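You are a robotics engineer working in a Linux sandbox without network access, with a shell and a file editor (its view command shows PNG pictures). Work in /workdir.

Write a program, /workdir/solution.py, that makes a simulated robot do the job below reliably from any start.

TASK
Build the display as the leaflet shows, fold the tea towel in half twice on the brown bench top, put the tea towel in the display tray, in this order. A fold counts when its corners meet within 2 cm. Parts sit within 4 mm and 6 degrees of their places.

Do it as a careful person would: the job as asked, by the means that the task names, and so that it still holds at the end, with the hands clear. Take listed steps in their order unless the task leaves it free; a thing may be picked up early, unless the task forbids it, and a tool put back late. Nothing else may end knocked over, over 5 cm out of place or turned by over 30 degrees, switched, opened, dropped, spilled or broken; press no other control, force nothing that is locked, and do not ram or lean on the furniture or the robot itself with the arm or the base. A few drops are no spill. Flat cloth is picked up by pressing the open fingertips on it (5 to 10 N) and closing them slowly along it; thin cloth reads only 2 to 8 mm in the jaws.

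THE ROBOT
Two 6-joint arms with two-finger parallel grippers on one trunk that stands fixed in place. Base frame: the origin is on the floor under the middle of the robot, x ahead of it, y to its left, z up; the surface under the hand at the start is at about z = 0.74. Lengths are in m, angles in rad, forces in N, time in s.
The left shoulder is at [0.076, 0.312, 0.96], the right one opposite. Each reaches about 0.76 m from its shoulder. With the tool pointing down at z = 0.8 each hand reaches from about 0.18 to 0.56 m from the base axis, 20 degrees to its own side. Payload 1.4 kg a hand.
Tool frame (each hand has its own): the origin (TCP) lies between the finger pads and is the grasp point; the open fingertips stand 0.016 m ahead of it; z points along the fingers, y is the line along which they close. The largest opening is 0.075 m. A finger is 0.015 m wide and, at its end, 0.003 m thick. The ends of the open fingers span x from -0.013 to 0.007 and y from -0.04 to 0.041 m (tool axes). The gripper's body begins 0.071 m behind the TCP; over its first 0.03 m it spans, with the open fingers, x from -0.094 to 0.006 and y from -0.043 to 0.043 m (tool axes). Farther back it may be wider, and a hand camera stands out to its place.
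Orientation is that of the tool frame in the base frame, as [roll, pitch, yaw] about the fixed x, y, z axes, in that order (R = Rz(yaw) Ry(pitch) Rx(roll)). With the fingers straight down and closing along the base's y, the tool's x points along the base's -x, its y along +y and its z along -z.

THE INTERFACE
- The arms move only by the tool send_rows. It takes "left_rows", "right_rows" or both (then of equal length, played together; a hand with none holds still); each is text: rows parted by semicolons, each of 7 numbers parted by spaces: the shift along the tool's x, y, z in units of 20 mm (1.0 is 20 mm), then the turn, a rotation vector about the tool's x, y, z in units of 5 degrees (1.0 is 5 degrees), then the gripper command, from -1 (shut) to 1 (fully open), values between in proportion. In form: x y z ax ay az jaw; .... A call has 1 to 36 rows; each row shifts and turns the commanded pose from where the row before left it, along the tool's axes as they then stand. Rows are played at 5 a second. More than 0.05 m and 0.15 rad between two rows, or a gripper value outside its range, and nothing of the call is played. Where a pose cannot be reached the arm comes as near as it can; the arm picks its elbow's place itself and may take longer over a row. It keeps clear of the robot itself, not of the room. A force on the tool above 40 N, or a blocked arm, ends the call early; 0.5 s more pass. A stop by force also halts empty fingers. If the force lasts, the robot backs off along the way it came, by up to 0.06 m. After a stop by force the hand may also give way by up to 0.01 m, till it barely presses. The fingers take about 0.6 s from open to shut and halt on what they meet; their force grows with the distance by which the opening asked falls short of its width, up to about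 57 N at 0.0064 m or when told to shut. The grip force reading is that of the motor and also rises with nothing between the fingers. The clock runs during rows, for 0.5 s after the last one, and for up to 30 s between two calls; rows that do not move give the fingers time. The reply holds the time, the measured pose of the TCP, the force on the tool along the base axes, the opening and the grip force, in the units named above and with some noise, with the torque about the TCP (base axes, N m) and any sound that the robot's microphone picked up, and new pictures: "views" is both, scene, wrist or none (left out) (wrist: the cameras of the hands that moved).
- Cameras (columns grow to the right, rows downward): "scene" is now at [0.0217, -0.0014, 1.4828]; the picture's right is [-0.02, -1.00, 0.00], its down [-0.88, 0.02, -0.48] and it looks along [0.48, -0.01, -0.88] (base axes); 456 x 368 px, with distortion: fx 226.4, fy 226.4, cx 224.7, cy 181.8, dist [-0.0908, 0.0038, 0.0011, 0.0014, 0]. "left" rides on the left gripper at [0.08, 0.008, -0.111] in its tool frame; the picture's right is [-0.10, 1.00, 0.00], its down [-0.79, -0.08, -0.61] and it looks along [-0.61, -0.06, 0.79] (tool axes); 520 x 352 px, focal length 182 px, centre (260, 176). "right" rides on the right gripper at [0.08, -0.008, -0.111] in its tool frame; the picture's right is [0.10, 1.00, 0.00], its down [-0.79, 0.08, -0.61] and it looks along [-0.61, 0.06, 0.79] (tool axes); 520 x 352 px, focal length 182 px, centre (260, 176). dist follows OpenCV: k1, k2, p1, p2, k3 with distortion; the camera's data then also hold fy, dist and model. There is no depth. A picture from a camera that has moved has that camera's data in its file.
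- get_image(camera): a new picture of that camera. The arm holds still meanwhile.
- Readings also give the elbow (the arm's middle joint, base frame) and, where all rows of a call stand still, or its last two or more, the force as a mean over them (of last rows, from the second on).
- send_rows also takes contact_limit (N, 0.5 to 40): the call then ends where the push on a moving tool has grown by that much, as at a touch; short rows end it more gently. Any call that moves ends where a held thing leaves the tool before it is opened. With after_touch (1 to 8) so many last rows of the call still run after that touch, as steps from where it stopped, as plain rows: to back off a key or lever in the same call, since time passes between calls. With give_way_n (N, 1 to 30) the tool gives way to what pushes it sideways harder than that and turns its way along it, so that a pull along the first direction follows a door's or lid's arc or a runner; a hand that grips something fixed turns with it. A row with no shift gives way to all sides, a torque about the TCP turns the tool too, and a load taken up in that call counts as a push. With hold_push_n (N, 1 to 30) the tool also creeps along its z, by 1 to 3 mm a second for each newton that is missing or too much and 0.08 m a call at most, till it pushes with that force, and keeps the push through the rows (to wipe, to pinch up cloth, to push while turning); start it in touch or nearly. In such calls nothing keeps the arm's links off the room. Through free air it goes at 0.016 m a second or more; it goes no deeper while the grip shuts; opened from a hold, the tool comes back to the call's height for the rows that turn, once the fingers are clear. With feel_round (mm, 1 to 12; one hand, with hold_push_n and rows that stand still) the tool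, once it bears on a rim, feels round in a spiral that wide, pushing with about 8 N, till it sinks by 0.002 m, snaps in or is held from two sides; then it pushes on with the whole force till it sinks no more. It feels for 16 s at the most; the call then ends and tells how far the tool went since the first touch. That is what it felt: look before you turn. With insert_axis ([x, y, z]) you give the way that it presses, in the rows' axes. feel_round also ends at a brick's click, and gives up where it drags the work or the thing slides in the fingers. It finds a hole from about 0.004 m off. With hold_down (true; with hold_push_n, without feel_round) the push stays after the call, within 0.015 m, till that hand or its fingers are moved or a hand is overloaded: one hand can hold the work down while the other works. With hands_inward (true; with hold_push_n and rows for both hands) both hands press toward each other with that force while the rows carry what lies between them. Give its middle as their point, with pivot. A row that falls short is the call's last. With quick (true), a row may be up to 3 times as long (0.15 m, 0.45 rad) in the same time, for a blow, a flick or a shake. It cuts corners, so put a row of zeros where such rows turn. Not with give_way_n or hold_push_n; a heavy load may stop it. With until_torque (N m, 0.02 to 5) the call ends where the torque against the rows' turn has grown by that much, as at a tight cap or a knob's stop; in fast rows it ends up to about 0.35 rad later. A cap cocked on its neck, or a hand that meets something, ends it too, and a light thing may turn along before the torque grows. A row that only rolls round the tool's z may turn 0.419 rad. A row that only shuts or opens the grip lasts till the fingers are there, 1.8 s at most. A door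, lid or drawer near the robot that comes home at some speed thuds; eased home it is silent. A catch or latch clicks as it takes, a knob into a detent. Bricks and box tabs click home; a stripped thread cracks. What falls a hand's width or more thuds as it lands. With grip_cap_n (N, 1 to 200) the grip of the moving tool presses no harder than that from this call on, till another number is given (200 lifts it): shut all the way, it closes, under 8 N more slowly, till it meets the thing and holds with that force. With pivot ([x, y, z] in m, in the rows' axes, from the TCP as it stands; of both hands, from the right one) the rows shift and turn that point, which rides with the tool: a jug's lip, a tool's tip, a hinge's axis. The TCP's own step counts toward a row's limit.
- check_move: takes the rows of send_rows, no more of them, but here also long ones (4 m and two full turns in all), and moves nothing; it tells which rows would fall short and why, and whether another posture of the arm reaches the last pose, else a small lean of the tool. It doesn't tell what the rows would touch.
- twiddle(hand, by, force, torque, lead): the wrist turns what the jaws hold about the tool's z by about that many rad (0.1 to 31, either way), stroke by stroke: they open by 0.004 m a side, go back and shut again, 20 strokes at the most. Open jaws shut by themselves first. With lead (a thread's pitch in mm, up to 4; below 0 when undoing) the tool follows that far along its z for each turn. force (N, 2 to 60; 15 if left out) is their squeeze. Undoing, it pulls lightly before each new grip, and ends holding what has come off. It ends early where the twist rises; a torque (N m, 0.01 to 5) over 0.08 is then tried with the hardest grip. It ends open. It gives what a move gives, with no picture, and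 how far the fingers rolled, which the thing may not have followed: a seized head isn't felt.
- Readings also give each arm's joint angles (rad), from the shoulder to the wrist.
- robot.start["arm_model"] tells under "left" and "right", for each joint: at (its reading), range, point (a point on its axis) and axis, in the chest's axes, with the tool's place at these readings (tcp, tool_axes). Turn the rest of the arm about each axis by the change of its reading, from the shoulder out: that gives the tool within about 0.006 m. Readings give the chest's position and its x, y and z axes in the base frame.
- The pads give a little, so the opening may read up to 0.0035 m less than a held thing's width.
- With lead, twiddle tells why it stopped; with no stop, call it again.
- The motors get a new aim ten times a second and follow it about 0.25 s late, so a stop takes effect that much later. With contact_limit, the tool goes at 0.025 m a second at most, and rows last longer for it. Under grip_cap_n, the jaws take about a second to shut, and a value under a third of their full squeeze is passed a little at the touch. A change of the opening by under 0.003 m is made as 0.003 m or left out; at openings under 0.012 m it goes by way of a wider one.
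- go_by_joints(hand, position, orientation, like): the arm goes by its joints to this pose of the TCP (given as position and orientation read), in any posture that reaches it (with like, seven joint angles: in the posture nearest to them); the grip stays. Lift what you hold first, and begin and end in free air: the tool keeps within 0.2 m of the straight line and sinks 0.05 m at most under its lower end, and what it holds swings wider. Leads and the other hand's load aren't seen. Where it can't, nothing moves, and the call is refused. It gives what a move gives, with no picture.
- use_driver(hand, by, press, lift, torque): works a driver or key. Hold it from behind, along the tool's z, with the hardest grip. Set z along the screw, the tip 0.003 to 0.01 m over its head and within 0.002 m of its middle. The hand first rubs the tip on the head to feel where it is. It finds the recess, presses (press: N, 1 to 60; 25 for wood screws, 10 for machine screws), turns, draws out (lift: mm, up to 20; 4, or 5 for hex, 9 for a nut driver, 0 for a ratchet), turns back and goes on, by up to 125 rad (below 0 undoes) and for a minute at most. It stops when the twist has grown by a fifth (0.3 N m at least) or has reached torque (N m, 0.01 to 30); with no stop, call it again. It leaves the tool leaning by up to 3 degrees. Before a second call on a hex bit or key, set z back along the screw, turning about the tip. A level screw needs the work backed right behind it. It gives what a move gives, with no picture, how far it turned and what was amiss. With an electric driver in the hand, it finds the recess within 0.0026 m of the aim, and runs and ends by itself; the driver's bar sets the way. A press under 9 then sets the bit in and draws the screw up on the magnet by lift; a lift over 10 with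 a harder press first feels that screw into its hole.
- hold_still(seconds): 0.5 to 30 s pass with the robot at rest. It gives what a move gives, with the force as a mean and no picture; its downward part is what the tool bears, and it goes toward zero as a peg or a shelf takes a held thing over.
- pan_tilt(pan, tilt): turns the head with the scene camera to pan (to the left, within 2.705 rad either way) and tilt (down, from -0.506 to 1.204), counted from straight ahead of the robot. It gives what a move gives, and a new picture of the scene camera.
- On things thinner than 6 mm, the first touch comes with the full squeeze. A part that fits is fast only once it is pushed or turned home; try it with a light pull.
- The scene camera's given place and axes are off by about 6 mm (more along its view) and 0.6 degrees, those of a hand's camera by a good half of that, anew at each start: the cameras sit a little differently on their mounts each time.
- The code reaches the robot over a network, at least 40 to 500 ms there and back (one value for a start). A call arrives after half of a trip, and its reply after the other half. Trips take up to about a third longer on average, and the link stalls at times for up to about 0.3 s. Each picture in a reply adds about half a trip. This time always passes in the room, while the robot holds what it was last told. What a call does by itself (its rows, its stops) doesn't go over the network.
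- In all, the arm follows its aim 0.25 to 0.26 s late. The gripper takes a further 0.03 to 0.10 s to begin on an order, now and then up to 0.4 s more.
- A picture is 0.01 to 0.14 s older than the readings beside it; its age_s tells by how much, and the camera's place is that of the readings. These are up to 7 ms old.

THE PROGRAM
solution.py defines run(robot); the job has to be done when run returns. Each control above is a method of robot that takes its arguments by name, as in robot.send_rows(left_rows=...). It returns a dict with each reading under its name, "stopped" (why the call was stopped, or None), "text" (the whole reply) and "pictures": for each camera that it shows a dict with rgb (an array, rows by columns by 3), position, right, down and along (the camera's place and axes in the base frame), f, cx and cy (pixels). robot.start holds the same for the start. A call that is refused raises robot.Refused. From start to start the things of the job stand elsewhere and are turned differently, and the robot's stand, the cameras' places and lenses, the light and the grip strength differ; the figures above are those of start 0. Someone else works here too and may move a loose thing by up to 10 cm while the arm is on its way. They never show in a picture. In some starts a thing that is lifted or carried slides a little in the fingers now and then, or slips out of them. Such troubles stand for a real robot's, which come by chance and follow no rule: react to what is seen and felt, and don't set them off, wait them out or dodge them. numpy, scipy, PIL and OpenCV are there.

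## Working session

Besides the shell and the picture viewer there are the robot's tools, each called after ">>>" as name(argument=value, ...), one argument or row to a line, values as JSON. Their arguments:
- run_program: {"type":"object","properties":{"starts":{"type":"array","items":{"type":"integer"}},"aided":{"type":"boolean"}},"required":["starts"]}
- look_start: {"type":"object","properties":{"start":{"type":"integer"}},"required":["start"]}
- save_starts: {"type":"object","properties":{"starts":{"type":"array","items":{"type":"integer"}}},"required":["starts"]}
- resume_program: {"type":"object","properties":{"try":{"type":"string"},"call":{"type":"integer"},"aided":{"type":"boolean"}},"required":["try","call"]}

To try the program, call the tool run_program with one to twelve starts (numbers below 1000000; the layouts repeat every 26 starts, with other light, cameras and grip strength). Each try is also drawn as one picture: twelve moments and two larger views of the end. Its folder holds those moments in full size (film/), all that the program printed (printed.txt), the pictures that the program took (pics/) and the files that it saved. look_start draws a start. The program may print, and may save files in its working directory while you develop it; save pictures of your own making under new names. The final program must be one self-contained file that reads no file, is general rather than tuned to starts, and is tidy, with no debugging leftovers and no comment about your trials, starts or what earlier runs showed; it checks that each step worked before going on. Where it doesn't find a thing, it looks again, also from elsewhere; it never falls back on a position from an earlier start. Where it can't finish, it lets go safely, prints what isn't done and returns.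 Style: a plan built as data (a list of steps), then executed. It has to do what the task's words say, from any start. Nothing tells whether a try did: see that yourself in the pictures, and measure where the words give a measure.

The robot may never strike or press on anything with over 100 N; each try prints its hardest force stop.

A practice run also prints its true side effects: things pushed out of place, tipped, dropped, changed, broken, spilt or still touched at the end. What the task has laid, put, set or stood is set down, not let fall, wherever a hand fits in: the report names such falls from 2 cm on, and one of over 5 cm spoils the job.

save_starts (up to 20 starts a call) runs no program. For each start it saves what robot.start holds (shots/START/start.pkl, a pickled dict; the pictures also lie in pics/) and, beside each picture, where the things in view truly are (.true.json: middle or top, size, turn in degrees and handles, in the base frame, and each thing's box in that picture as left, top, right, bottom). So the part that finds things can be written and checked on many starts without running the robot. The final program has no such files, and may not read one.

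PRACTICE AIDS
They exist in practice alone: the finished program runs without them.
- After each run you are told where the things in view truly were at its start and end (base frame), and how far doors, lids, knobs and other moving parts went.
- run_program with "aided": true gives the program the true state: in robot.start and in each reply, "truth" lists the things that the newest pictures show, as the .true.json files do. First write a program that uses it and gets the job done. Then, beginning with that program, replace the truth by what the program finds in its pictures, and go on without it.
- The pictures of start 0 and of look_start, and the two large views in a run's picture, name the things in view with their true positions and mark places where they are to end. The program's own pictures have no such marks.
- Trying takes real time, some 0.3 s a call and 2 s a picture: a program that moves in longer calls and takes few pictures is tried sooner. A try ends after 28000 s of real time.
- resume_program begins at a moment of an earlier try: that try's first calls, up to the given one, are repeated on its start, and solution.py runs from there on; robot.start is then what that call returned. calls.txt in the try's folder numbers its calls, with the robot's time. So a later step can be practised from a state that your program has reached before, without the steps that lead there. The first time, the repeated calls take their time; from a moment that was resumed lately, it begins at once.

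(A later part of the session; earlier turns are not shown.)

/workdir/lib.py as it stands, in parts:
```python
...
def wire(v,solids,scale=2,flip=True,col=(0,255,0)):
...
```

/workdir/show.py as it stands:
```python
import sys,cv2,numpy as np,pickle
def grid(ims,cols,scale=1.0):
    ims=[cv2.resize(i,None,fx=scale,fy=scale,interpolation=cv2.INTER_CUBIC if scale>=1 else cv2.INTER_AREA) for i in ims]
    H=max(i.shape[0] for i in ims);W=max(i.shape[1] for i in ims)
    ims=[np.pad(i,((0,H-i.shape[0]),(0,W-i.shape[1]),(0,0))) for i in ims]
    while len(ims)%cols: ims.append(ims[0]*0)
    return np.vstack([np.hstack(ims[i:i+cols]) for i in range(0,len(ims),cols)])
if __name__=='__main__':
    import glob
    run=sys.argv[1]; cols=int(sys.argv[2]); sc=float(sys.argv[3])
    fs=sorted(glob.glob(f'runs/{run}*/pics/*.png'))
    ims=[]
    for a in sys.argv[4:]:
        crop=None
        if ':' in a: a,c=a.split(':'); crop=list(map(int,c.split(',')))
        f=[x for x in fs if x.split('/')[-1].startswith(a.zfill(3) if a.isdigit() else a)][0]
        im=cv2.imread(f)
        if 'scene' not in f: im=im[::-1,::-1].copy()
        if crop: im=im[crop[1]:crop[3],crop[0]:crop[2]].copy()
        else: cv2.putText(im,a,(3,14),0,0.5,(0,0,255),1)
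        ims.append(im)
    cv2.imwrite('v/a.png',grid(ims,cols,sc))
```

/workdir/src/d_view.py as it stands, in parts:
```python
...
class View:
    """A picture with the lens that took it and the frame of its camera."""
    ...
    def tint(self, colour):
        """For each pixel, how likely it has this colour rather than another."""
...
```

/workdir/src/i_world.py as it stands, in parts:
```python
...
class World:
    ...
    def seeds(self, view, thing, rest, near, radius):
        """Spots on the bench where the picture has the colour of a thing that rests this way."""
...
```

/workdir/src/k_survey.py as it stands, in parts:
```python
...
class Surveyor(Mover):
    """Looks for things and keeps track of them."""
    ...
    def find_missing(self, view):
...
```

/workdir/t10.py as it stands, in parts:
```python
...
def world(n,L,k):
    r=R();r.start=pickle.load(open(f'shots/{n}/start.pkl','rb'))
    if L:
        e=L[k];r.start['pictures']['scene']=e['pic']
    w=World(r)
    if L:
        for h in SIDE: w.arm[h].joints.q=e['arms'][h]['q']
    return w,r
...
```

```bash
cd /workdir && cat src/i_world.py src/j_moves.py src/k_survey.py
```

```text
STANDING = spread(np.array([12, 12, 0.7]), np.array([0.3, 0.3, 6]))
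SEATED = spread(np.array([0.6, 0.6, 0.6]), np.array([1.2, 1.2, 4]))
FINGERTIP = np.array([0.0047, 0.002, 0.0164])


class Thing(Frame):
    """A rigid thing in the room."""

    def __init__(self, belief, name, shape):
        super().__init__(belief, None, pose(), STANDING)
        self.name, self.shape, self.known = name, shape, False

    @property
    def solids(self):
        return placed(self.shape.solids, self.T) if self.known else []

    @property
    def middle(self):
        return apply(self.T, self.shape.middle)


def resting_doubt(rest, doubt=STANDING):
    """The doubt about a thing that rests on the bench, in its own axes."""
    turn = np.kron(np.eye(2), rest[:3, :3])
    return turn.T @ doubt @ turn


class Sighting:
    """Points of a frame and the pixels at which they were seen."""

    def __init__(self, points, uv):
        self.points, self.uv = np.repeat(points, 2, 0), np.repeat(uv, 2, 0)
        self.normals, self.weights = np.tile(np.eye(2), (len(uv), 1)), np.full(2 * len(uv), 1 / 0.4 ** 2)


class World:
    """What is known of the robot and the things around it, and how pictures add to that."""

    def __init__(self, robot):
        self.belief = Belief()
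        self.rig = Rig(robot, self.belief)
        self.arm = self.rig.arm
        self.neck = Frame(self.belief, None, stated_pose(robot.start["pictures"]["scene"]), spread(0.5, 0.05))
        self.head = Frame(self.belief, self.neck, pose(), spread(np.array([6, 6, 10]), 0.6))
        self.things = [Thing(self.belief, name, shape) for name, shape in (
            ("leaflet", LEAFLET), ("tray", TRAY), ("post block", BLOCK), ("sign", SIGN), ("label", LABEL),
            ("hoop", HOOP), ("first post", POST), ("second post", POST))]
        self.leaflet, self.tray, self.block, self.sign, self.label, self.hoop, *self.posts = self.things
        self.towel = None

    def picture(self, camera):
        picture = self.rig.robot.get_image(camera=camera)["pictures"][camera]
        return View(picture, self.head if camera == "scene" else self.arm[camera].camera)

    def turn_head(self, pan, tilt):
        picture = self.rig.take(self.rig.robot.pan_tilt(pan=pan, tilt=tilt))["pictures"]["scene"]
        self.neck.local = stated_pose(picture)
        return View(picture, self.head)

    def screens(self, view, thing=None):
        """Everything that can hide a thing in this view."""
        out = [(s, T, 0.001) for other in self.things if other is not thing for s, T in other.solids]
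        out += [(s, T, 0.004) for s, T in BEAM[:1]]
        for arm in self.arm.values():
            if view.camera is arm.camera:
                out += [(s, T, 0.002) for s, T in fingers(arm.tool, arm.width) + placed(PALM, arm.tool)]
            else:
                out += [(s, T, 0.004) for s, T in arm.solids(arm.q, arm.width)]
        return out

    def sight_fingertips(self, side):
        """Calibrates where the hand's camera sits from its open fingertips before a light wall."""
        arm, view = self.arm[side], self.picture(side)
        tips = np.array([FINGERTIP * (1, s, 1) + (0, s * arm.width / 2, 0) for s in (-1, 1)])
        grey, found = view.rgb.mean(2), []
        offsets = np.stack(np.meshgrid(*[np.arange(-14, 14, 0.25)] * 2), -1)
        for tip in tips:
            guess, back = view.project(apply(arm.tool, [tip, tip - (0.01, 0, 0.02)]))
            patch = sample(grey, guess + offsets)
            labels, _ = ndimage.label(patch < (np.percentile(patch, 3) + np.percentile(patch, 70)) / 2)
            finger = offsets[labels == 1 + np.bincount(labels.ravel(), minlength=2)[1:].argmax()]
            if not len(finger):
                return False
            reach = finger @ unit(guess - back)
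            found.append(guess + finger[reach > reach.max() - 0.6].mean(0))
        return self.belief.fuse(view, arm.hand, Sighting(tips, np.array(found)), 20)

    def see(self, view, thing):
        """Refines the pose of a thing near where it is believed. Returns whether it was recognised."""
        screens = self.screens(view, thing)
        if not thing.known or len(in_sight(view, thing.shape, thing.T, screens)[0]) < 15:
            return False
        doubt = self.belief.between(thing, view.camera) + spread(0.7, 0.4)
        match = Match(view, thing.shape, anneal(view, thing.shape, thing.T, 2 * doubt, screens), doubt, screens)
        self.last = match
        if not match.good:
            return False
        if not self.belief.fuse(view, thing, match, 35):
            self.belief.forget(thing, 9 * doubt)
            self.belief.fuse(view, thing, match)
        return True

    def seeds(self, view, thing, rest, near, radius):
        """Spots on the bench where the picture has the colour of a thing that rests this way."""
        shape, cell = thing.shape, 0.005
        z = BENCH_Z + apply(rest, shape.middle)[2]
        xs, ys = np.arange(0.12, 0.95, cell), np.arange(-0.85, 0.85, cell)
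        P = np.stack(np.meshgrid(xs, ys, [z], indexing="ij"), -1).reshape(-1, 3)
        uv = view.project(P)
        tint, blue = (sample(view.tint(colour), uv) * view.shows(uv) for colour in (shape.colour, "blue"))
        some = np.nonzero(tint > 0.1)[0]
        tint[some[hidden(view.T[:3, 3], P[some], self.screens(view, thing))]] = 0
        size = 0.15 * np.ptp(shape.corners, axis=0).max() / cell
        blobs = (ndimage.gaussian_filter((tint - blue).reshape(len(xs), -1), size)
                 - ndimage.gaussian_filter(tint.reshape(len(xs), -1), 2.5 * size))
        peaks = ((blobs == ndimage.maximum_filter(blobs, 7)) & (blobs > 0.02)).ravel()
        peaks = np.nonzero(peaks & (np.linalg.norm(P[:, :2] - near[:2], axis=1) < radius))[0]
        return P[peaks[np.argsort(-blobs.ravel()[peaks])[:6]]]

    def find(self, view, thing, near, radius, any_way=False, seeds=None):
        """Searches a part of the bench for a thing. Returns whether it was found."""
        shape, screens, guesses = thing.shape, self.screens(view, thing), []
        size = np.ptp(shape.corners, axis=0).max()
        shifts = lattice((-0.12 * size, 0.12 * size), (-0.12 * size, 0.12 * size), (0, 0), (7, 7, 1))
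        for rest in shape.rests if any_way else shape.rests[:1]:
            for seed in self.seeds(view, thing, rest, near, radius) if seeds is None else seeds:
                tries = []
                for yaw in np.radians(np.arange(0, 360, 12)):
                    T = pose(R=rz(yaw)) @ rest
                    T = shifted(T, seed - apply(T, shape.middle))
                    scores = rate(view, shape, T, np.c_[shifts @ T[:3, :3], 0 * shifts], screens, 2.0)
                    tries.append((scores.max(), shifted(T, shifts[scores.argmax()]), rest))
                guesses += sorted(tries, key=lambda guess: -guess[0])[:3]
        best = None
        for _, T, rest in sorted(guesses, key=lambda guess: -guess[0])[:6]:
            doubt = resting_doubt(rest, STANDING + spread(np.array([30, 30, 0]) * size, 0.5))
            T = anneal(view, shape, T, doubt, screens)
            half_turn = pose(T[:3, 3]) @ pose(R=rz(np.pi)) @ pose(-T[:3, 3])
            for start in (T, half_turn @ T) if shape is TRAY else (T,):
                match = Match(view, shape, start, doubt, screens)
                if match.good and (best is None or match.score > best[0].score):
                    best = match, doubt
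        if best is None:
            return False
        self.last = best[0]
        thing.reset(None, best[0].T, best[1])
        thing.known = True
        self.belief.fuse(view, thing, best[0])
        return True

    def cloth_map(self, view, cell):
        """The bench from above: places, how blue each one is, and whether the picture shows it."""
        xs, ys = np.arange(0.1, 0.9, cell), np.arange(-0.8, 0.7, cell)
        P = np.stack(np.meshgrid(xs, ys, [BENCH_Z + 0.002], indexing="ij"), -1)[:, :, 0]
        uv = view.project(P)
        shown = view.shows(uv)
        shown[shown] = ~hidden(view.T[:3, 3], P[shown], self.screens(view))
        return P, uv, shown

    def find_towel(self, view):
        """Finds the towel's rough outline as the largest patch with its blue in it."""
        P, uv, shown = self.cloth_map(view, 0.004)
        blue = (sample(view.tint("blue"), uv) > 0.6) & shown
        pale = ndimage.binary_opening((sample(view.tones(), uv)[..., 0] > 0.33) & shown)
        labels, count = ndimage.label(pale & ndimage.binary_dilation(blue, iterations=4))
        votes = np.bincount(labels[blue], minlength=count + 2)[1:]
        if votes.max() < 300:
            return False
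        self.towel = cv2.convexHull(P[labels == 1 + votes.argmax()][:, :2].astype(np.float32))[:, 0].astype(float)
        return True


OTHER = {"left": "right", "right": "left"}
SIGHT = np.array([-np.sin(0.26), 0, np.cos(0.26)])
EYE = np.array([0.08, 0, -0.111])


def viewpoint(target, distance, heading, tilt):
    """The tool pose at which the hand's camera sees a target just past the fingers."""
    R = tool_axes(heading, tilt)
    return pose(target - R @ (SIGHT * distance + EYE), R)


def drawn_back(T, distance):
    return T @ pose([0, 0, -distance])


class Mover:
    """Moves the arms through the room without touching what is known to be there."""

    def __init__(self, world):
        self.world, self.rig, self.arm = world, world.rig, world.arm

    def held(self, side):
        return [thing for thing in self.world.things if thing.parent is self.arm[side].hand]

    def obstacles(self, side, ignore=(), other_arm=True):
        other, held = self.arm[OTHER[side]], self.held(side)
        things = [s for thing in self.world.things if thing not in ignore and thing not in held for s in thing.solids]
        return things + BENCH + BEAM + (other.solids(other.q, other.width) if other_arm else [])

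    def room(self, side, q, obstacles, width=None, enough=0.03, load=True):
        """The least distance of the arm, and what it holds, from the obstacles at these joint angles."""
        arm = self.arm[side]
        solids = arm.solids(q, arm.width if width is None else width)
        held = [s for thing in self.held(side) if load for s in placed(thing.shape.solids, arm.tool_at(q) @ thing.local)]
        return min(clearance(solids[:-1] + held, obstacles, enough), clearance(solids[:-3] + held, solids[-1:], enough))

    def fits(self, side, T, obstacles, margin, ease=0.06, **options):
        arm = self.arm[side]
        return arm.ease(T) > ease and self.room(side, arm.solve(T), obstacles, enough=margin, **options) >= margin

    def within_reach(self, side, T):
        """The pose, drawn in toward the shoulder as far as needed."""
        inward = unit((arm_base(side) - T[:3, 3]) * (1, 1, 0))
        for _ in range(20):
            if self.arm[side].ease(T) > 0.1:
                break
            T = shifted(T, inward * 0.015)
        return T

    def route(self, side, T):
        """A clear way to a pose, as joint angles, or None."""
        arm, obstacles, rng = self.arm[side], self.obstacles(side), np.random.default_rng(0)
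        ends = [arm.q, arm.need(T)]
        poses = [arm.tool, T]
        rooms = [self.room(side, q, obstacles) for q in ends]

        def clear(q):
            away = [np.dot(gap(arm.tool_at(q), P), (1, 0.05)) for P in poses]
            need = min(0.025, *(room - 0.003 + 0.3 * d for room, d in zip(rooms, away)))
            return self.room(side, q, obstacles, enough=max(need, 0.001)) >= need

        detours = [[]] + [[shifted(poses[0], UP * a), shifted(T, UP * b)]
                          for a, b in ((0.04, 0.04), (0.1, 0.03), (0.03, 0.1), (0.1, 0.1), (0.17, 0.17))]
        for _ in range(60):
            between = shifted(blend(*poses, rng.uniform(0.2, 0.8)), rng.normal((0, 0, 0.12), 0.08))
            detours.append([shifted(poses[0], UP * rng.uniform(0, 0.12)), between, shifted(T, UP * rng.uniform(0, 0.12))])
        for detour in detours:
            detour = [self.within_reach(side, P) for P in detour]
            if any(arm.ease(P) < 0.02 for P in detour):
                continue
            stops, path = [ends[0]] + [arm.solve(P) for P in detour] + [ends[1]], []
            for a, b in zip(stops, stops[1:]):
                count = 1 + int(max(gap(arm.tool_at(a), arm.tool_at(b))[0] / 0.03, np.abs(b - a).max() / 0.1))
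                path += list(np.linspace(a, b, count + 1)[1:])
            if all(clear(q) for q in path[::3] + path[1::3] + path[2::3]):
                return path
        return None

    def go(self, side, T):
        """Goes to a pose through free air."""
        if not self.arm[side].aim_known:
            self.rig.resync(side)
        path = self.route(side, T)
        if path is None:
            raise Trouble(f"no clear way for the {side} arm")
        before = path[-2] if len(path) > 1 else self.arm[side].q
        path[-1:] = [before + (path[-1] - before) * share for share in (0.6, 0.9, 1.0)]
        if not self.rig.track({side: path}):
            raise Trouble(f"the {side} arm was stopped: {self.rig.stopped}")

    def park(self, side):
        """Takes a hand out to its own side, clear of the head's view."""
        self.go(side, pose([0.36, -0.56 * SIDE[side], 1.1], tool_axes(-0.35 * SIDE[side], 1.3)))

    def viewpoints(self, side, target, wishes):
        """Clear poses near the wished (distance, heading from the shoulder's, tilt) that look at a target."""
        outward, obstacles = heading_of(target - arm_base(side)), self.obstacles(side)
        for distance, heading, tilt in wishes:
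            for more in (0, 0.04, 0.08, 0.14):
                T = self.within_reach(side, viewpoint(target, distance + more, outward + heading, tilt + more))
                if self.fits(side, T, obstacles, 0.03):
                    yield T
                    break


CALIBRATION_VIEWS = [(0.3, 0, 0.6), (0.27, 0.9, 0.35), (0.27, 0, -0.15), (0.27, -0.9, 0.35), (0.24, 0, 0.2)]
BLOCK_PLACES = (0.05, -0.015, -0.06)


class Surveyor(Mover):
    """Looks for things and keeps track of them."""

    def look(self, camera, things):
        """Takes a picture and returns those of the things that it confirms."""
        view = self.world.picture(camera)
        return [thing for thing in things if self.world.see(view, thing)]

    def calibrate_cameras(self):
        self.rig.set_jaws({side: OPENING for side in SIDE})
        for side in SIDE:
            self.park(side)
            for turn in (0.3, -0.6, 0.9, None):
                if self.world.sight_fingertips(side):
                    break
                if turn is None:
                    raise Trouble(f"the {side} fingertips cannot be made out")
                self.go(side, self.arm[side].tool @ pose(R=rx(turn * 0.5) @ ry(0.1)))

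    def fill_block(self, view):
        """Tells the block's ends apart by the hoop, and puts the hoop and the posts in their holes."""
        world, block = self.world, self.world.block
        scores = [rate(view, HOOP, block.T @ pose([s * BLOCK_PLACES[0], 0, 0.004]), np.zeros((1, 6)), [], 1.2)[0]
                  for s in (1, -1)]
        if scores[1] > scores[0]:
            block.reset(None, block.T @ pose(R=rz(np.pi)), STANDING)
        for thing, x in zip([world.hoop, *world.posts], BLOCK_PLACES):
            thing.reset(block, block.T @ pose([x, 0, 0.004]), SEATED)
            thing.known = True

    def find_missing(self, view):
        world = self.world
        if world.towel is None and not world.find_towel(view):
            return
        middle = np.r_[(world.towel.min(0) + world.towel.max(0)) / 2, BENCH_Z]
        if not world.leaflet.known:
            behind = lattice((0.28, 0.46), (-0.08, 0.08), (0.133, 0.133), (3, 3, 1)) + middle
            world.find(view, world.leaflet, middle, 1.0, seeds=behind)
        for thing in (world.tray, world.block, world.sign, world.label):
            if not thing.known and world.find(view, thing, middle, 0.72) and thing is world.block:
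                self.fill_block(view)

    def missing(self):
        return [thing.name for thing in self.world.things[1:] if not thing.known] + ["towel"] * (self.world.towel is None)

    def survey(self):
        """Finds everything with the head, or else with the hands' cameras."""
        world = self.world
        for pan in (0.0, 0.3, -0.3):
            self.find_missing(world.turn_head(pan, 1.1))
            if not self.missing():
                break
        if pan:
            world.turn_head(0.0, 1.1)
        for side in SIDE:
            for y in (0.45, 0.25) if self.missing() else ():
                for T in self.viewpoints(side, np.array([0.45, -SIDE[side] * y, BENCH_Z]), [(0.42, 0, 0.3)]):
                    self.go(side, T)
                    self.find_missing(world.picture(side))
        if self.missing():
            raise Trouble("not found: " + ", ".join(self.missing()))

    def calibrate_arm(self, side):
        """Looks at the things on one side from several postures, which shows the joints' offsets."""
        world = self.world
        things = [world.tray] if side == "right" else [world.block, world.sign, world.label, world.hoop, *world.posts]
        target = np.mean([thing.middle for thing in things[:4]], 0)
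        good = 0
        for T in self.viewpoints(side, target, CALIBRATION_VIEWS):
            self.go(side, T)
            good += bool(self.look(side, things))
        if good < 2:
            raise Trouble(f"the {side} camera recognises too little")
```

```bash
cd /workdir && cat lib.py sl.py t16.py; ls runs; cat solution.py | tail -80
```

```text
import glob,pickle,json,sys
for _f in sorted(glob.glob('/workdir/src/*.py')): exec(compile(open(_f).read(),_f,'exec'))
from show import grid
np.set_printoptions(precision=3,suppress=True,linewidth=180)
def wire(v,solids,scale=2,flip=True,col=(0,255,0)):
    im=cv2.resize(v.rgb[:,:,::-1].astype(np.uint8),None,fx=scale,fy=scale,interpolation=cv2.INTER_CUBIC)
    for s,T in solids:
        P=apply(inv(v.T)@T,s.skin);P=P[P[:,2]>0.01]
        if len(P)<3: continue
        uv=np.clip((v.pixels(P)+0.5)*scale-0.5,-5000,5000)
        cv2.polylines(im,[cv2.convexHull(np.rint(uv).astype(np.int32))],True,col,1)
    return im[::-1,::-1].copy() if flip else im
import pickle,cv2,sys,glob
from show import grid
ims=[]
for run in sys.argv[1].split(','):
  L=pickle.load(open(sorted(glob.glob(f'runs/{run}/log.pkl')+glob.glob(f'runs/{run}_*/log.pkl'))[0],'rb'))
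  for a in (sys.argv[4:] or map(str,range(len(L)))):
    crop=None
    if ':' in a: a,c=a.split(':'); crop=list(map(int,c.split(',')))
    if int(a)>=len(L): continue
    e=L[int(a)];im=(e['pic']['rgb'][::-1,::-1,::-1] if e['cam']!='scene' else e['pic']['rgb'][:,:,::-1]).copy()
    if crop: im=im[crop[1]:crop[3],crop[0]:crop[2]].copy()
    cv2.putText(im,a+' '+str(e.get('tag','')),(3,12),0,0.4,(0,0,255),1)
    ims.append(im)
cv2.imwrite('v/a.png',grid(ims,int(sys.argv[2]),float(sys.argv[3])))
from t10 import *
class Fake:
    def __init__(s,n,pic): s.start=pickle.load(open(f'shots/{n}/start.pkl','rb'));s.start['pictures']['scene']=pic
for run in sorted(glob.glob('runs/012*')):
    L=pickle.load(open(f'{run}/log.pkl','rb'));n=int(run.split('start')[1])%26
    r=Fake(n,L[2]['pic']);w=World(r);S=Surveyor(w)
    def setq(e):
        for h in SIDE:
            a=w.arm[h]
            if np.abs(a.q-e['arms'][h]['q']).max()>0: a.hand.local=np.eye(4);w.belief.forget(a.hand,SLACK)
            a.joints.q=e['arms'][h]['q']
        r.get_image=lambda camera:dict(pictures={camera:e['pic']})
    for e in L[:2]: setq(e);w.sight_fingertips(e['cam'])
    setq(L[2]);v=w.picture('scene');S.find_missing(v)
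    im=wire(v,[s for t in w.things for s in t.solids],1,False);cv2.polylines(im,[v.project(np.c_[w.towel,np.full(len(w.towel),0.74)]).round().astype(np.int32)],True,(0,0,255));ims.append(im[:280])
    for e in L[3:]:
        setq(e);S.look(e['cam'],[w.tray] if e['cam']=='right' else w.things[2:])
    tr={t['name']:t for t in json.load(open(f'shots/{n}/pics/000_scene.true.json'))['things'] if 'centre' in t}
    print(n,S.missing(),*[((th.middle-tr[NAME[th.name]]['centre'])*1000).round(1) for th in w.things[1:5]],*[np.degrees(a.joints.local).round(1) for a in w.arm.values()])
cv2.imwrite('v/a.png',grid(ims,4,0.9))
002_start1
004_start3
005_start3
006_start3
006_start8
007_start12
007_start3
007_start9
008_start3
009_start0
010_start13
010_start39
010_start65
011_start3
012_start28
012_start32
012_start33
012_start35
012_start37
012_start41
012_start47
012_start49
                arm, last = self.arm[side], rows[side][first:first + 36][-1]
                arm.aim, arm.jaw = last[:6], last[6]
                if self.stopped or "hold_push_n" in options:
                    arm.aim, arm.aim_known = arm.q.copy(), False
            if self.stopped:
                return False
        return True

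    def follow(self, paths, jaws=None, rest=1, **options):
        """Moves the tools through lists of poses."""
        aims = {}
        for side, poses in paths.items():
            arm = self.arm[side]
            aims[side] = arm.aims_for([arm.joints(T) for T in poses])
            aims[side] += aims[side][-1:] * rest
        return self.play(aims, jaws, **options)

    def move(self, side, T, step=0.025, turn=0.1, **options):
        return self.follow({side: line(self.arm[side].tool, T, step, turn)}, **options)

    def jump(self, side, T):
        """Goes to a pose by the joints, which also makes the aim known again."""
        arm = self.arm[side]
        q = arm.joints(T)
        M = fk(side, q)
        angles = Rotation.from_matrix(M[:3, :3]).as_euler("xyz")
        self.take(self.robot.go_by_joints(hand=side, position=M[:3, 3].tolist(), orientation=angles.tolist(),
                                          like=np.insert(q, 2, 0.0).tolist()))
        arm.aim, arm.aim_known = q, True

    def set_jaws(self, widths, rows=1, rest=3, **options):
        jaws = {s: np.linspace(self.arm[s].jaw, jaw_for(w), rows + 1)[1:] for s, w in widths.items()}
        return self.play({s: [self.arm[s].aim] * (rows + rest) for s in widths}, jaws, **options)

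import pickle,os
np.set_printoptions(precision=3, suppress=True, linewidth=170)
class G(Body):
    log=[]
    def snap(s,c,tag=''):
        r=s.robot.get_image(camera=c); p=r['pictures'][c]
        s.log.append(dict(cam=c,pic=p,tag=tag,truth=r.get('truth'),arms={h:dict(q=a.q,aim=a.aim,width=a.width) for h,a in s.arm.items()})); return p
    def dump(s): pickle.dump(s.log,open('log.pkl','wb'))
    def towel(g,tag='',cam='scene',pr=True):
        g.snap(cam,tag); t=[t for t in g.log[-1]['truth'] if t['name']=='tea towel'][0]
        if pr: print(tag,(np.array(t['own_corners'])*1000).round().astype(int).tolist(),t['top_z'],t['lies_open'])
        return np.array(t['own_corners'])
    def park(g):
        for h in SIDE: g.jump(h,pose([0.25,-0.5*SIDE[h],1.0],tool_axes(-0.5*SIDE[h],0.2)))
    def press(g,P,force):
        g.follow({h:line(g.arm[h].tool,shifted(P[h],-UP*0.008),0.006) for h in P})
        z={h:g.arm[h].tool[2,3] for h in P}
        g.play({h:[g.arm[h].aim+g.arm[h].joints(shifted(P[h],UP*(z[h]-P[h][2,3]-force/550)))-g.arm[h].joints(shifted(P[h],-UP*0.008))]*3 for h in P})
def viewpoint(target,distance,heading,tilt):
    R=tool_axes(heading,tilt)
    return pose(target-R@np.array([-np.sin(0.26),0,np.cos(0.26)])*distance-R@np.array([0.08,0,-0.111]),R)
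def run(robot):
    g=G(robot)
    def go(P):
        aims={}
        for h,T in P.items():
            a=g.arm[h];q=ik(h,T);m=int(np.abs(q-a.q).max()/0.1)+2
            aims[h]=a.aims_for([a.q+(q-a.q)*(k+1)/m for k in range(m)]);aims[h]+=aims[h][-1:]*2
        g.play(aims)
    try:
        go({h:pose([0.38,-0.56*SIDE[h],1.12],tool_axes(-0.3*SIDE[h],1.7)) for h in SIDE})
        for h in SIDE: g.snap(h,'tips')
        g.snap('scene')
        tr={t['name']:np.array(t['centre']) for t in g.log[-1]['truth'] if 'centre' in t}
        c={'right':tr['display tray'],'left':(2*tr['post block']+tr['cream label block']+tr['dark green sign'])/4}
        for dh,tl,d in [(0,0.8,0.36),(0.9,0.4,0.3),(0.3,0.1,0.33),(-0.9,0.4,0.3),(0,-0.2,0.3),(0,0.45,0.28)]:
            P={}
            for h in SIDE:
                w=c[h]-arm_base(h);az=np.arctan2(w[1],w[0])
                T=viewpoint(c[h],d,az+dh,tl)
                while margin(h,T)<0.1 and T[0,3]>0.25: T=shifted(T,-0.02*np.array([np.cos(az),np.sin(az),0]))
                T[2,3]=max(T[2,3],0.91)
                if margin(h,T)>0.05: P[h]=T
            go(P)
            for h in P: g.snap(h,'view')
    finally: g.dump()
```

```bash
cd /workdir && cat exp/e6.py exp/dev.py; cat shots/0/*scene.true.json | head -c 5000; ls shots/0 shots/0/*
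```

```text
def run(robot):
    g=G(robot); print(os.getcwd())
    import re
    k=int(re.findall(r'start(\d+)',os.getcwd())[0])//26 if 'start' in os.getcwd() else 0
    W,hd,dx,dy,F=[(0.07,0,0.02,0.04,8),(0.07,np.pi/2,0.025,0.02,8),(0.07,np.pi/4,0.03,0.03,8),(0.05,np.pi/2,0.03,0.02,8)][k%4]
    try:
        C=g.towel('0')
        P={'right':C[0]+[dx,dy,0],'left':C[3]+[dx,-dy,0]}
        Q={'right':C[1]+[-dx,dy,0],'left':C[2]+[-dx,-dy,0]}
        H={h:-hd*SIDE[h] for h in P}
        if hd>1.5: H={h:hd*SIDE[h] for h in P}
        for h in P:
            P[h][2]=0.757;Q[h][2]=0.772
            g.jump(h,pose(P[h]+[0,0,0.06],tool_axes(H[h],0)))
        g.set_jaws({h:W for h in P})
        g.press({h:pose(P[h],tool_axes(H[h])) for h in P},F)
        g.snap('right','down')
        g.set_jaws({h:0 for h in P},rows=12)
        for h in P: print(h,g.arm[h].tool[:3,3],g.arm[h].force,g.arm[h].width); g.snap(h,'shut')
        g.towel('shut')
        def arc(h,u): return pose(P[h]+(Q[h]-P[h])*(1-np.cos(np.pi*u))/2+UP*0.12*np.sin(np.pi*u)+[0,SIDE[h]*0.006*min(1,u*10),0],ry(-0.4*u)@tool_axes(H[h]))
        g.follow({h:[arc(h,u) for u in np.linspace(0.02,0.5,15)] for h in P})
        g.towel('top');g.snap('left');g.snap('right');print(g.stopped,[g.arm[h].width for h in P])
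        g.follow({h:[arc(h,u) for u in np.linspace(0.5,1,15)] for h in P})
        g.towel('end');g.snap('left');g.snap('right');print(g.stopped,[g.arm[h].width for h in P])
        g.set_jaws({h:0.05 for h in P},rows=5)
        g.follow({h:line(g.arm[h].tool,shifted(g.arm[h].tool,UP*0.1),0.015) for h in P})
        g.snap('left');g.snap('right')
        g.park(); g.towel('done')
    finally: g.dump()

import pickle,os
np.set_printoptions(precision=3, suppress=True, linewidth=170)
class G(Body):
    log=[]
    def snap(s,c,tag=''):
        r=s.robot.get_image(camera=c); p=r['pictures'][c]
        s.log.append(dict(cam=c,pic=p,tag=tag,truth=r.get('truth'),arms={h:dict(q=a.q,aim=a.aim,width=a.width) for h,a in s.arm.items()})); return p
    def dump(s): pickle.dump(s.log,open('log.pkl','wb'))
    def towel(g,tag='',cam='scene',pr=True):
        g.snap(cam,tag); t=[t for t in g.log[-1]['truth'] if t['name']=='tea towel'][0]
        if pr: print(tag,(np.array(t['own_corners'])*1000).round().astype(int).tolist(),t['top_z'],t['lies_open'])
        return np.array(t['own_corners'])
    def park(g):
        for h in SIDE: g.jump(h,pose([0.25,-0.5*SIDE[h],1.0],tool_axes(-0.5*SIDE[h],0.2)))
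    def press(g,P,force):
        g.follow({h:line(g.arm[h].tool,shifted(P[h],-UP*0.008),0.006) for h in P})
        z={h:g.arm[h].tool[2,3] for h in P}
        g.play({h:[g.arm[h].aim+g.arm[h].joints(shifted(P[h],UP*(z[h]-P[h][2,3]-force/550)))-g.arm[h].joints(shifted(P[h],-UP*0.008))]*3 for h in P})
shots/0/start.pkl

shots/0:
pics
start.pkl

shots/0/pics:
000_left.json
000_left.png
000_left.true.json
000_right.json
000_right.png
000_right.true.json
000_scene.json
000_scene.png
000_scene.true.jsoncat: 'shots/0/*scene.true.json': No such file or directory
```

View /workdir/start0/pics/000_scene.png

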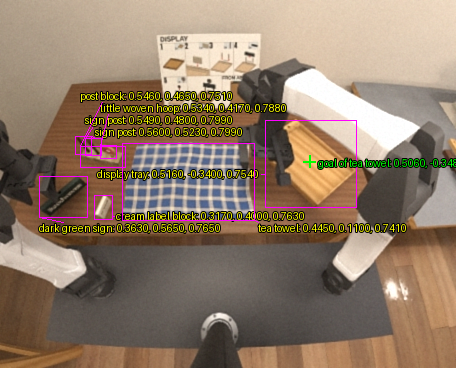

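```bash
cd /workdir && python3 -c "
import json
d=json.load(open('shots/0/pics/000_scene.true.json'))
for k,v in d.items():
    if k!='things': print(k,v)
for t in d['things']: print(t)
"; cat t10.py; cat show.py; ls v; ls runs/011_start3 runs/011_start3/*|head -40
```

```text
time_s 0.0
{'name': 'display tray', 'centre': [0.516, -0.34, 0.754], 'size': [0.235, 0.324, 0.028], 'yaw': -53.0, 'tilt': 0, 'foot_top_z': [0.74, 0.768], 'box': [265, 120, 356, 207]}
{'name': 'sign post', 'centre': [0.56, 0.523, 0.799], 'size': [0.012, 0.012, 0.11], 'yaw': 166.0, 'tilt': 0, 'foot_top_z': [0.744, 0.854], 'box': [75, 136, 91, 154]}
{'name': 'sign post', 'centre': [0.549, 0.48, 0.799], 'size': [0.012, 0.012, 0.11], 'yaw': 166.0, 'tilt': 0, 'foot_top_z': [0.744, 0.854], 'box': [85, 138, 101, 155]}
{'name': 'dark green sign', 'centre': [0.363, 0.565, 0.765], 'size': [0.17, 0.02, 0.05], 'yaw': 139.0, 'tilt': 0, 'foot_top_z': [0.74, 0.79], 'box': [39, 176, 87, 217]}
{'name': 'cream label block', 'centre': [0.317, 0.4, 0.763], 'size': [0.07, 0.012, 0.046], 'yaw': -12.0, 'tilt': 0, 'foot_top_z': [0.74, 0.786], 'box': [94, 195, 112, 219]}
{'name': 'little woven hoop', 'centre': [0.534, 0.417, 0.788], 'size': [0.062, 0.012, 0.088], 'yaw': -104.0, 'tilt': 0, 'foot_top_z': [0.744, 0.832], 'box': [100, 145, 116, 158]}
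{'name': 'tea towel', 'centre': [0.445, 0.11, 0.741], 'corners': [[0.279, -0.123, 0.741], [0.596, -0.127, 0.745], [0.604, 0.335, 0.741], [0.287, 0.338, 0.741]], 'top_z': 0.745, 'own_corners': [[0.279, -0.123, 0.741], [0.596, -0.127, 0.745], [0.604, 0.335, 0.741], [0.287, 0.338, 0.741]], 'lies_open': 1.0, 'box': [122, 143, 254, 220]}
{'name': 'brown bench top', 'top': [0.63, 0.1, 0.74], 'size': [1.34, 0.78], 'yaw': -90.0}
{'name': 'display tray', 'top': [0.506, -0.348, 0.745], 'size': [0.223, 0.288], 'yaw': -53.0}
{'name': 'post block', 'centre': [0.546, 0.465, 0.751], 'size': [0.17, 0.05, 0.022], 'yaw': -104.0, 'tilt': 0, 'foot_top_z': [0.74, 0.762], 'box': [80, 146, 125, 167]}
from lib import *
NAME={'leaflet':'display leaflet','tray':'display tray','post block':'post block','sign':'dark green sign','label':'cream label block'}
class R: pass
def world(n,L,k):
    r=R();r.start=pickle.load(open(f'shots/{n}/start.pkl','rb'))
    if L:
        e=L[k];r.start['pictures']['scene']=e['pic']
    w=World(r)
    if L:
        for h in SIDE: w.arm[h].joints.q=e['arms'][h]['q']
    return w,r
ims=[]
if __name__=='__main__':
  for run in sorted(glob.glob('runs/012*')):
    L=pickle.load(open(f'{run}/log.pkl','rb'));n=int(run.split('start')[1])%26
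    k=[e['cam'] for e in L].index('scene')
    w,r=world(n,L,k);v=View(L[k]['pic'],w.head);txt=''
    tr={t['name']:t for t in json.load(open(f'shots/{n}/pics/000_scene.true.json'))['things'] if 'centre' in t}
    t0=time.time()
    for th in w.things[:5]:
        ok=w.find(v,th,np.array([0.5,0]),0.9);t=tr.get(NAME[th.name])
        txt+=' %s '%th.name[:4]+('NO' if not ok else 'q%.2f s%.2f'%(w.last.quality,w.last.score))
        if ok and t:
            d=np.degrees(heading_of(th.T[:3,0]))-t['yaw'];p=360 if th is w.tray else 180
            txt+=' %.0fmm %.0f'%(np.linalg.norm(th.middle[:2]-t['centre'][:2])*1000,(d+p/2)%p-p/2)
    print(n,txt,'%.1fs'%(time.time()-t0))
    ims.append(wire(v,[s for th in w.things for s in th.solids]+BEAM[:1],1,False)[20:280])
  cv2.imwrite('v/a.png',grid(ims,3,1.1))
import sys,cv2,numpy as np,pickle
def grid(ims,cols,scale=1.0):
    ims=[cv2.resize(i,None,fx=scale,fy=scale,interpolation=cv2.INTER_CUBIC if scale>=1 else cv2.INTER_AREA) for i in ims]
    H=max(i.shape[0] for i in ims);W=max(i.shape[1] for i in ims)
    ims=[np.pad(i,((0,H-i.shape[0]),(0,W-i.shape[1]),(0,0))) for i in ims]
    while len(ims)%cols: ims.append(ims[0]*0)
    return np.vstack([np.hstack(ims[i:i+cols]) for i in range(0,len(ims),cols)])
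if __name__=='__main__':
    import glob
    run=sys.argv[1]; cols=int(sys.argv[2]); sc=float(sys.argv[3])
    fs=sorted(glob.glob(f'runs/{run}*/pics/*.png'))
    ims=[]
    for a in sys.argv[4:]:
        crop=None
        if ':' in a: a,c=a.split(':'); crop=list(map(int,c.split(',')))
        f=[x for x in fs if x.split('/')[-1].startswith(a.zfill(3) if a.isdigit() else a)][0]
        im=cv2.imread(f)
        if 'scene' not in f: im=im[::-1,::-1].copy()
        if crop: im=im[crop[1]:crop[3],crop[0]:crop[2]].copy()
        else: cv2.putText(im,a,(3,14),0,0.5,(0,0,255),1)
        ims.append(im)
    cv2.imwrite('v/a.png',grid(ims,cols,sc))
a.png
m0.png
m1.png
m2.png
runs/011_start3/calls.txt
runs/011_start3/film.png
runs/011_start3/log.pkl
runs/011_start3/printed.txt
runs/011_start3/solution.py

runs/011_start3:
calls.txt
film
film.png
log.pkl
pics
printed.txt
solution.py

runs/011_start3/film:
00_0s.png
01_6s.png
02_6s.png
03_14s.png
04_14s.png
05_21s.png
06_21s.png
07_27s.png
08_27s.png
09_28s.png
10_28s.png
11_28s.png

runs/011_start3/pics:
000_left.json
000_left.png
000_right.json
000_right.png
000_scene.json
000_scene.png
006_left.json
006_left.png
010_left.json
010_left.png
```

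```bash
cd /workdir && python3 -c "
import json,numpy as np
for n in range(26):
    d=json.load(open(f'shots/{n}/pics/000_scene.true.json'))
    s=f'{n:2d} '
    for t in d['things']:
        nm=t['name']
        if nm in('display tray','cream label block','dark green sign','post block','tea towel') and 'centre' in t:
            s+=f\"{nm.split()[-1][:3] if nm!='post block' else 'PB'} {t['centre'][0]:.2f},{t['centre'][1]:.2f},{t.get('yaw_deg',t.get('turn_deg',0)):.0f} | \"
    print(s)
"
```

```text
 0 tra 0.52,-0.34,0 | sig 0.36,0.56,0 | blo 0.32,0.40,0 | tow 0.45,0.11,0 | PB 0.55,0.47,0 | 
 1 tra 0.55,-0.41,0 | sig 0.62,0.60,0 | blo 0.39,0.36,0 | tow 0.54,0.03,0 | PB 0.50,0.39,0 | 
 2 tra 0.51,-0.54,0 | sig 0.32,0.24,0 | blo 0.66,0.18,0 | tow 0.45,-0.09,0 | PB 0.46,0.27,0 | 
 3 tra 0.50,-0.43,0 | sig 0.33,0.40,0 | blo 0.44,0.31,0 | tow 0.38,0.01,0 | PB 0.60,0.38,0 | 
 4 tra 0.49,-0.46,0 | sig 0.47,0.55,0 | blo 0.30,0.29,0 | tow 0.47,-0.02,0 | PB 0.51,0.40,0 | 
 5 tra 0.49,-0.42,0 | sig 0.43,0.36,0 | blo 0.31,0.22,0 | tow 0.45,-0.04,0 | PB 0.57,0.29,0 | 
 6 tra 0.57,-0.54,0 | sig 0.31,0.24,0 | blo 0.62,0.25,0 | tow 0.41,-0.10,0 | PB 0.47,0.30,0 | 
 7 tra 0.54,-0.40,0 | sig 0.37,0.42,0 | blo 0.71,0.38,0 | tow 0.45,0.06,0 | PB 0.46,0.41,0 | 
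 8 tra 0.45,-0.39,0 | sig 0.28,0.52,0 | blo 0.29,0.33,0 | tow 0.42,0.04,0 | PB 0.52,0.41,0 | 
 9 tra 0.34,-0.32,0 | sig 0.25,0.54,0 | blo 0.48,0.30,0 | tow 0.34,0.06,0 | PB 0.45,0.46,0 | 
10 tra 0.45,-0.38,0 | sig 0.34,0.40,0 | blo 0.30,0.57,0 | tow 0.41,0.07,0 | PB 0.52,0.46,0 | 
11 tra 0.38,-0.37,0 | sig 0.31,0.40,0 | blo 0.33,0.54,0 | tow 0.45,0.05,0 | PB 0.53,0.46,0 | 
12 tra 0.43,-0.48,0 | sig 0.32,0.25,0 | blo 0.27,0.39,0 | tow 0.40,-0.04,0 | PB 0.48,0.30,0 | 
13 tra 0.44,-0.40,0 | sig 0.30,0.33,0 | blo 0.28,0.47,0 | tow 0.40,0.01,0 | PB 0.53,0.37,0 | 
14 tra 0.55,-0.42,0 | sig 0.34,0.40,0 | blo 0.65,0.37,0 | tow 0.45,-0.04,0 | PB 0.52,0.31,0 | 
15 tra 0.48,-0.34,0 | sig 0.44,0.62,0 | blo 0.37,0.47,0 | tow 0.40,0.11,0 | PB 0.55,0.47,0 | 
16 tra 0.43,-0.38,0 | sig 0.25,0.41,0 | blo 0.40,0.37,0 | tow 0.38,0.04,0 | PB 0.50,0.41,0 | 
17 tra 0.55,-0.37,0 | sig 0.45,0.44,0 | blo 0.33,0.50,0 | tow 0.45,0.06,0 | PB 0.58,0.43,0 | 
18 tra 0.52,-0.53,0 | sig 0.40,0.24,0 | blo 0.38,0.33,0 | tow 0.45,-0.09,0 | PB 0.54,0.24,0 | 
19 tra 0.52,-0.35,0 | sig 0.47,0.46,0 | blo 0.29,0.38,0 | tow 0.49,0.12,0 | PB 0.56,0.52,0 | 
20 tra 0.49,-0.35,0 | sig 0.43,0.62,0 | blo 0.30,0.44,0 | tow 0.46,0.09,0 | PB 0.48,0.47,0 | 
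21 tra 0.42,-0.50,0 | sig 0.37,0.46,0 | blo 0.34,0.27,0 | tow 0.38,-0.05,0 | PB 0.46,0.29,0 | 
22 tra 0.49,-0.46,0 | sig 0.38,0.30,0 | blo 0.30,0.36,0 | tow 0.40,-0.04,0 | PB 0.49,0.33,0 | 
23 tra 0.45,-0.52,0 | sig 0.38,0.33,0 | blo 0.47,0.23,0 | tow 0.45,-0.09,0 | PB 0.62,0.27,0 | 
24 tra 0.46,-0.36,0 | sig 0.28,0.52,0 | blo 0.36,0.39,0 | tow 0.42,0.04,0 | PB 0.52,0.45,0 | 
25 tra 0.48,-0.41,0 | sig 0.34,0.49,0 | blo 0.48,0.44,0 | tow 0.50,0.07,0 | PB 0.59,0.46,0 | 
```

```bash
cd /workdir && head -c 1500 runs/011_start3/calls.txt | cut -c1-160; python3 - <<'E'
import pickle
s=pickle.load(open('shots/0/start.pkl','rb'))
print(s.keys()); print(s['pictures']['left'].keys())
E
ls runs/012_start33; python3 sl.py 012_start33 3 0.9 3 4 5 6 7 8
```

```text
1 1.0 s go_by_joints
2 2.5 s go_by_joints
3 5.6 s send_rows
4 10.4 s send_rows
5 10.5 s get_image
6 14.1 s send_rows
7 15.1 s send_rows
8 15.2 s get_image
9 21.4 s send_rows
10 22.4 s send_rows
11 22.4 s get_image
12 26.2 s send_rows
13 27.4 s send_rows
14 27.5 s get_image
15 27.6 s get_image
dict_keys(['stopped', 'text', 'time_s', 'left_position', 'left_orientation', 'left_contact_force', 'left_ft_torque', 'left_gripper_width', 'left_finger_force', 'left_joint angles', 'left_elbow', 'right_position', 'right_orientation', 'right_contact_force', 'right_ft_torque', 'right_gripper_width', 'right_finger_force', 'right_joint angles', 'right_elbow', 'chest position', 'chest axes', 'head pan, tilt', 'pictures', 'arm_model'])
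dict_keys(['position', 'right', 'down', 'along', 'f', 'cx', 'cy', 'age_s', 'rgb'])
calls.txt
film
film.png
log.pkl
pics
printed.txt
solution.py
```

View /workdir/v/a.png

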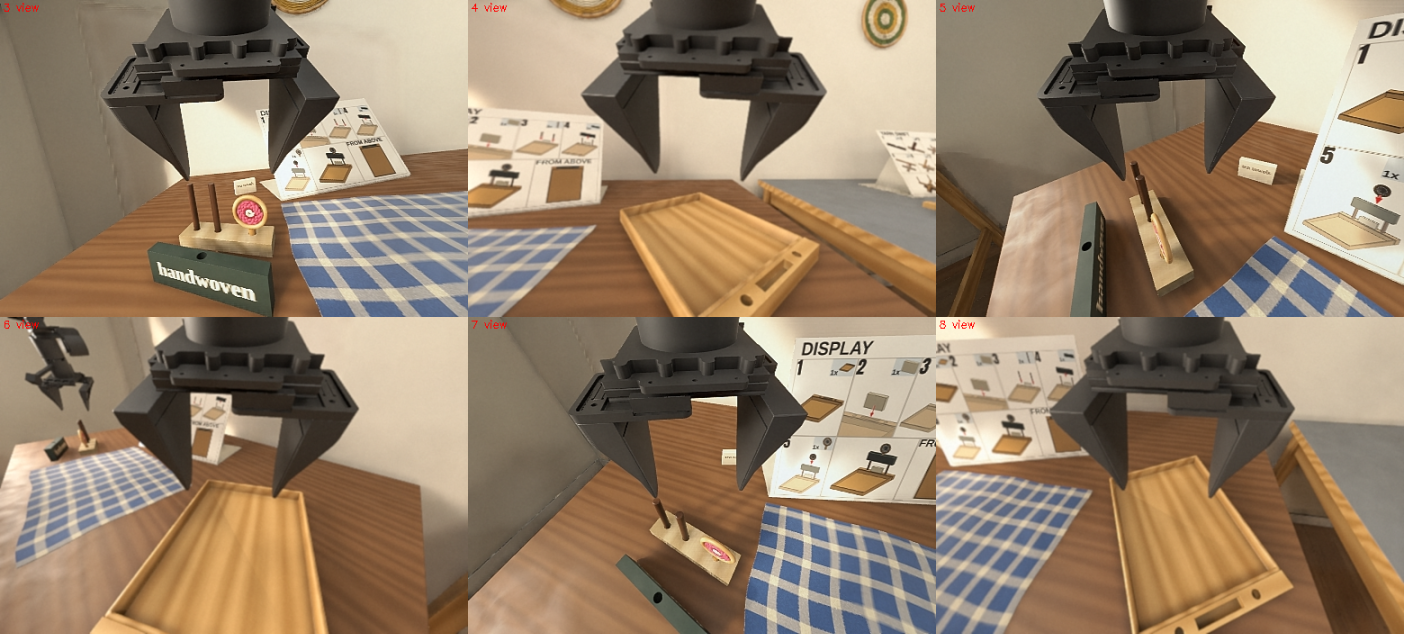

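```bash
cd /workdir && cat > t17.py <<'E'
from t10 import *
L=pickle.load(open('runs/012_start37/log.pkl','rb'));n=11
w,r=world(n,L,2);S=Surveyor(w);v=View(L[2]['pic'],w.head)
S.find_missing(v)
print(w.label.middle,w.last.score,w.last.quality,w.leaflet.T[:3,3])
w.label.known=False
print(w.seeds(v,w.label,np.eye(4),np.array([0.45,0.05]),0.72))
im=wire(v,[s for t in w.things for s in t.solids],3,False)
t=cv2.resize((v.tint('cream')*255).astype(np.uint8),None,fx=3,fy=3)
cv2.imwrite('v/a.png',np.hstack([im[60:720,:700],np.dstack([t]*3)[60:720,:700]]))
E
python3 t17.py
```

```text
[0.73  0.145 0.763] 1.4146073384738798 0.7272727272727273 [ 0.824 -0.023  0.74 ]
[[ 0.735 -0.22   0.763]
 [ 0.705  0.15   0.763]
 [ 0.725 -0.105  0.763]
 [ 0.71   0.105  0.763]
 [ 0.72  -0.05   0.763]
 [ 0.945  0.505  0.763]]
```

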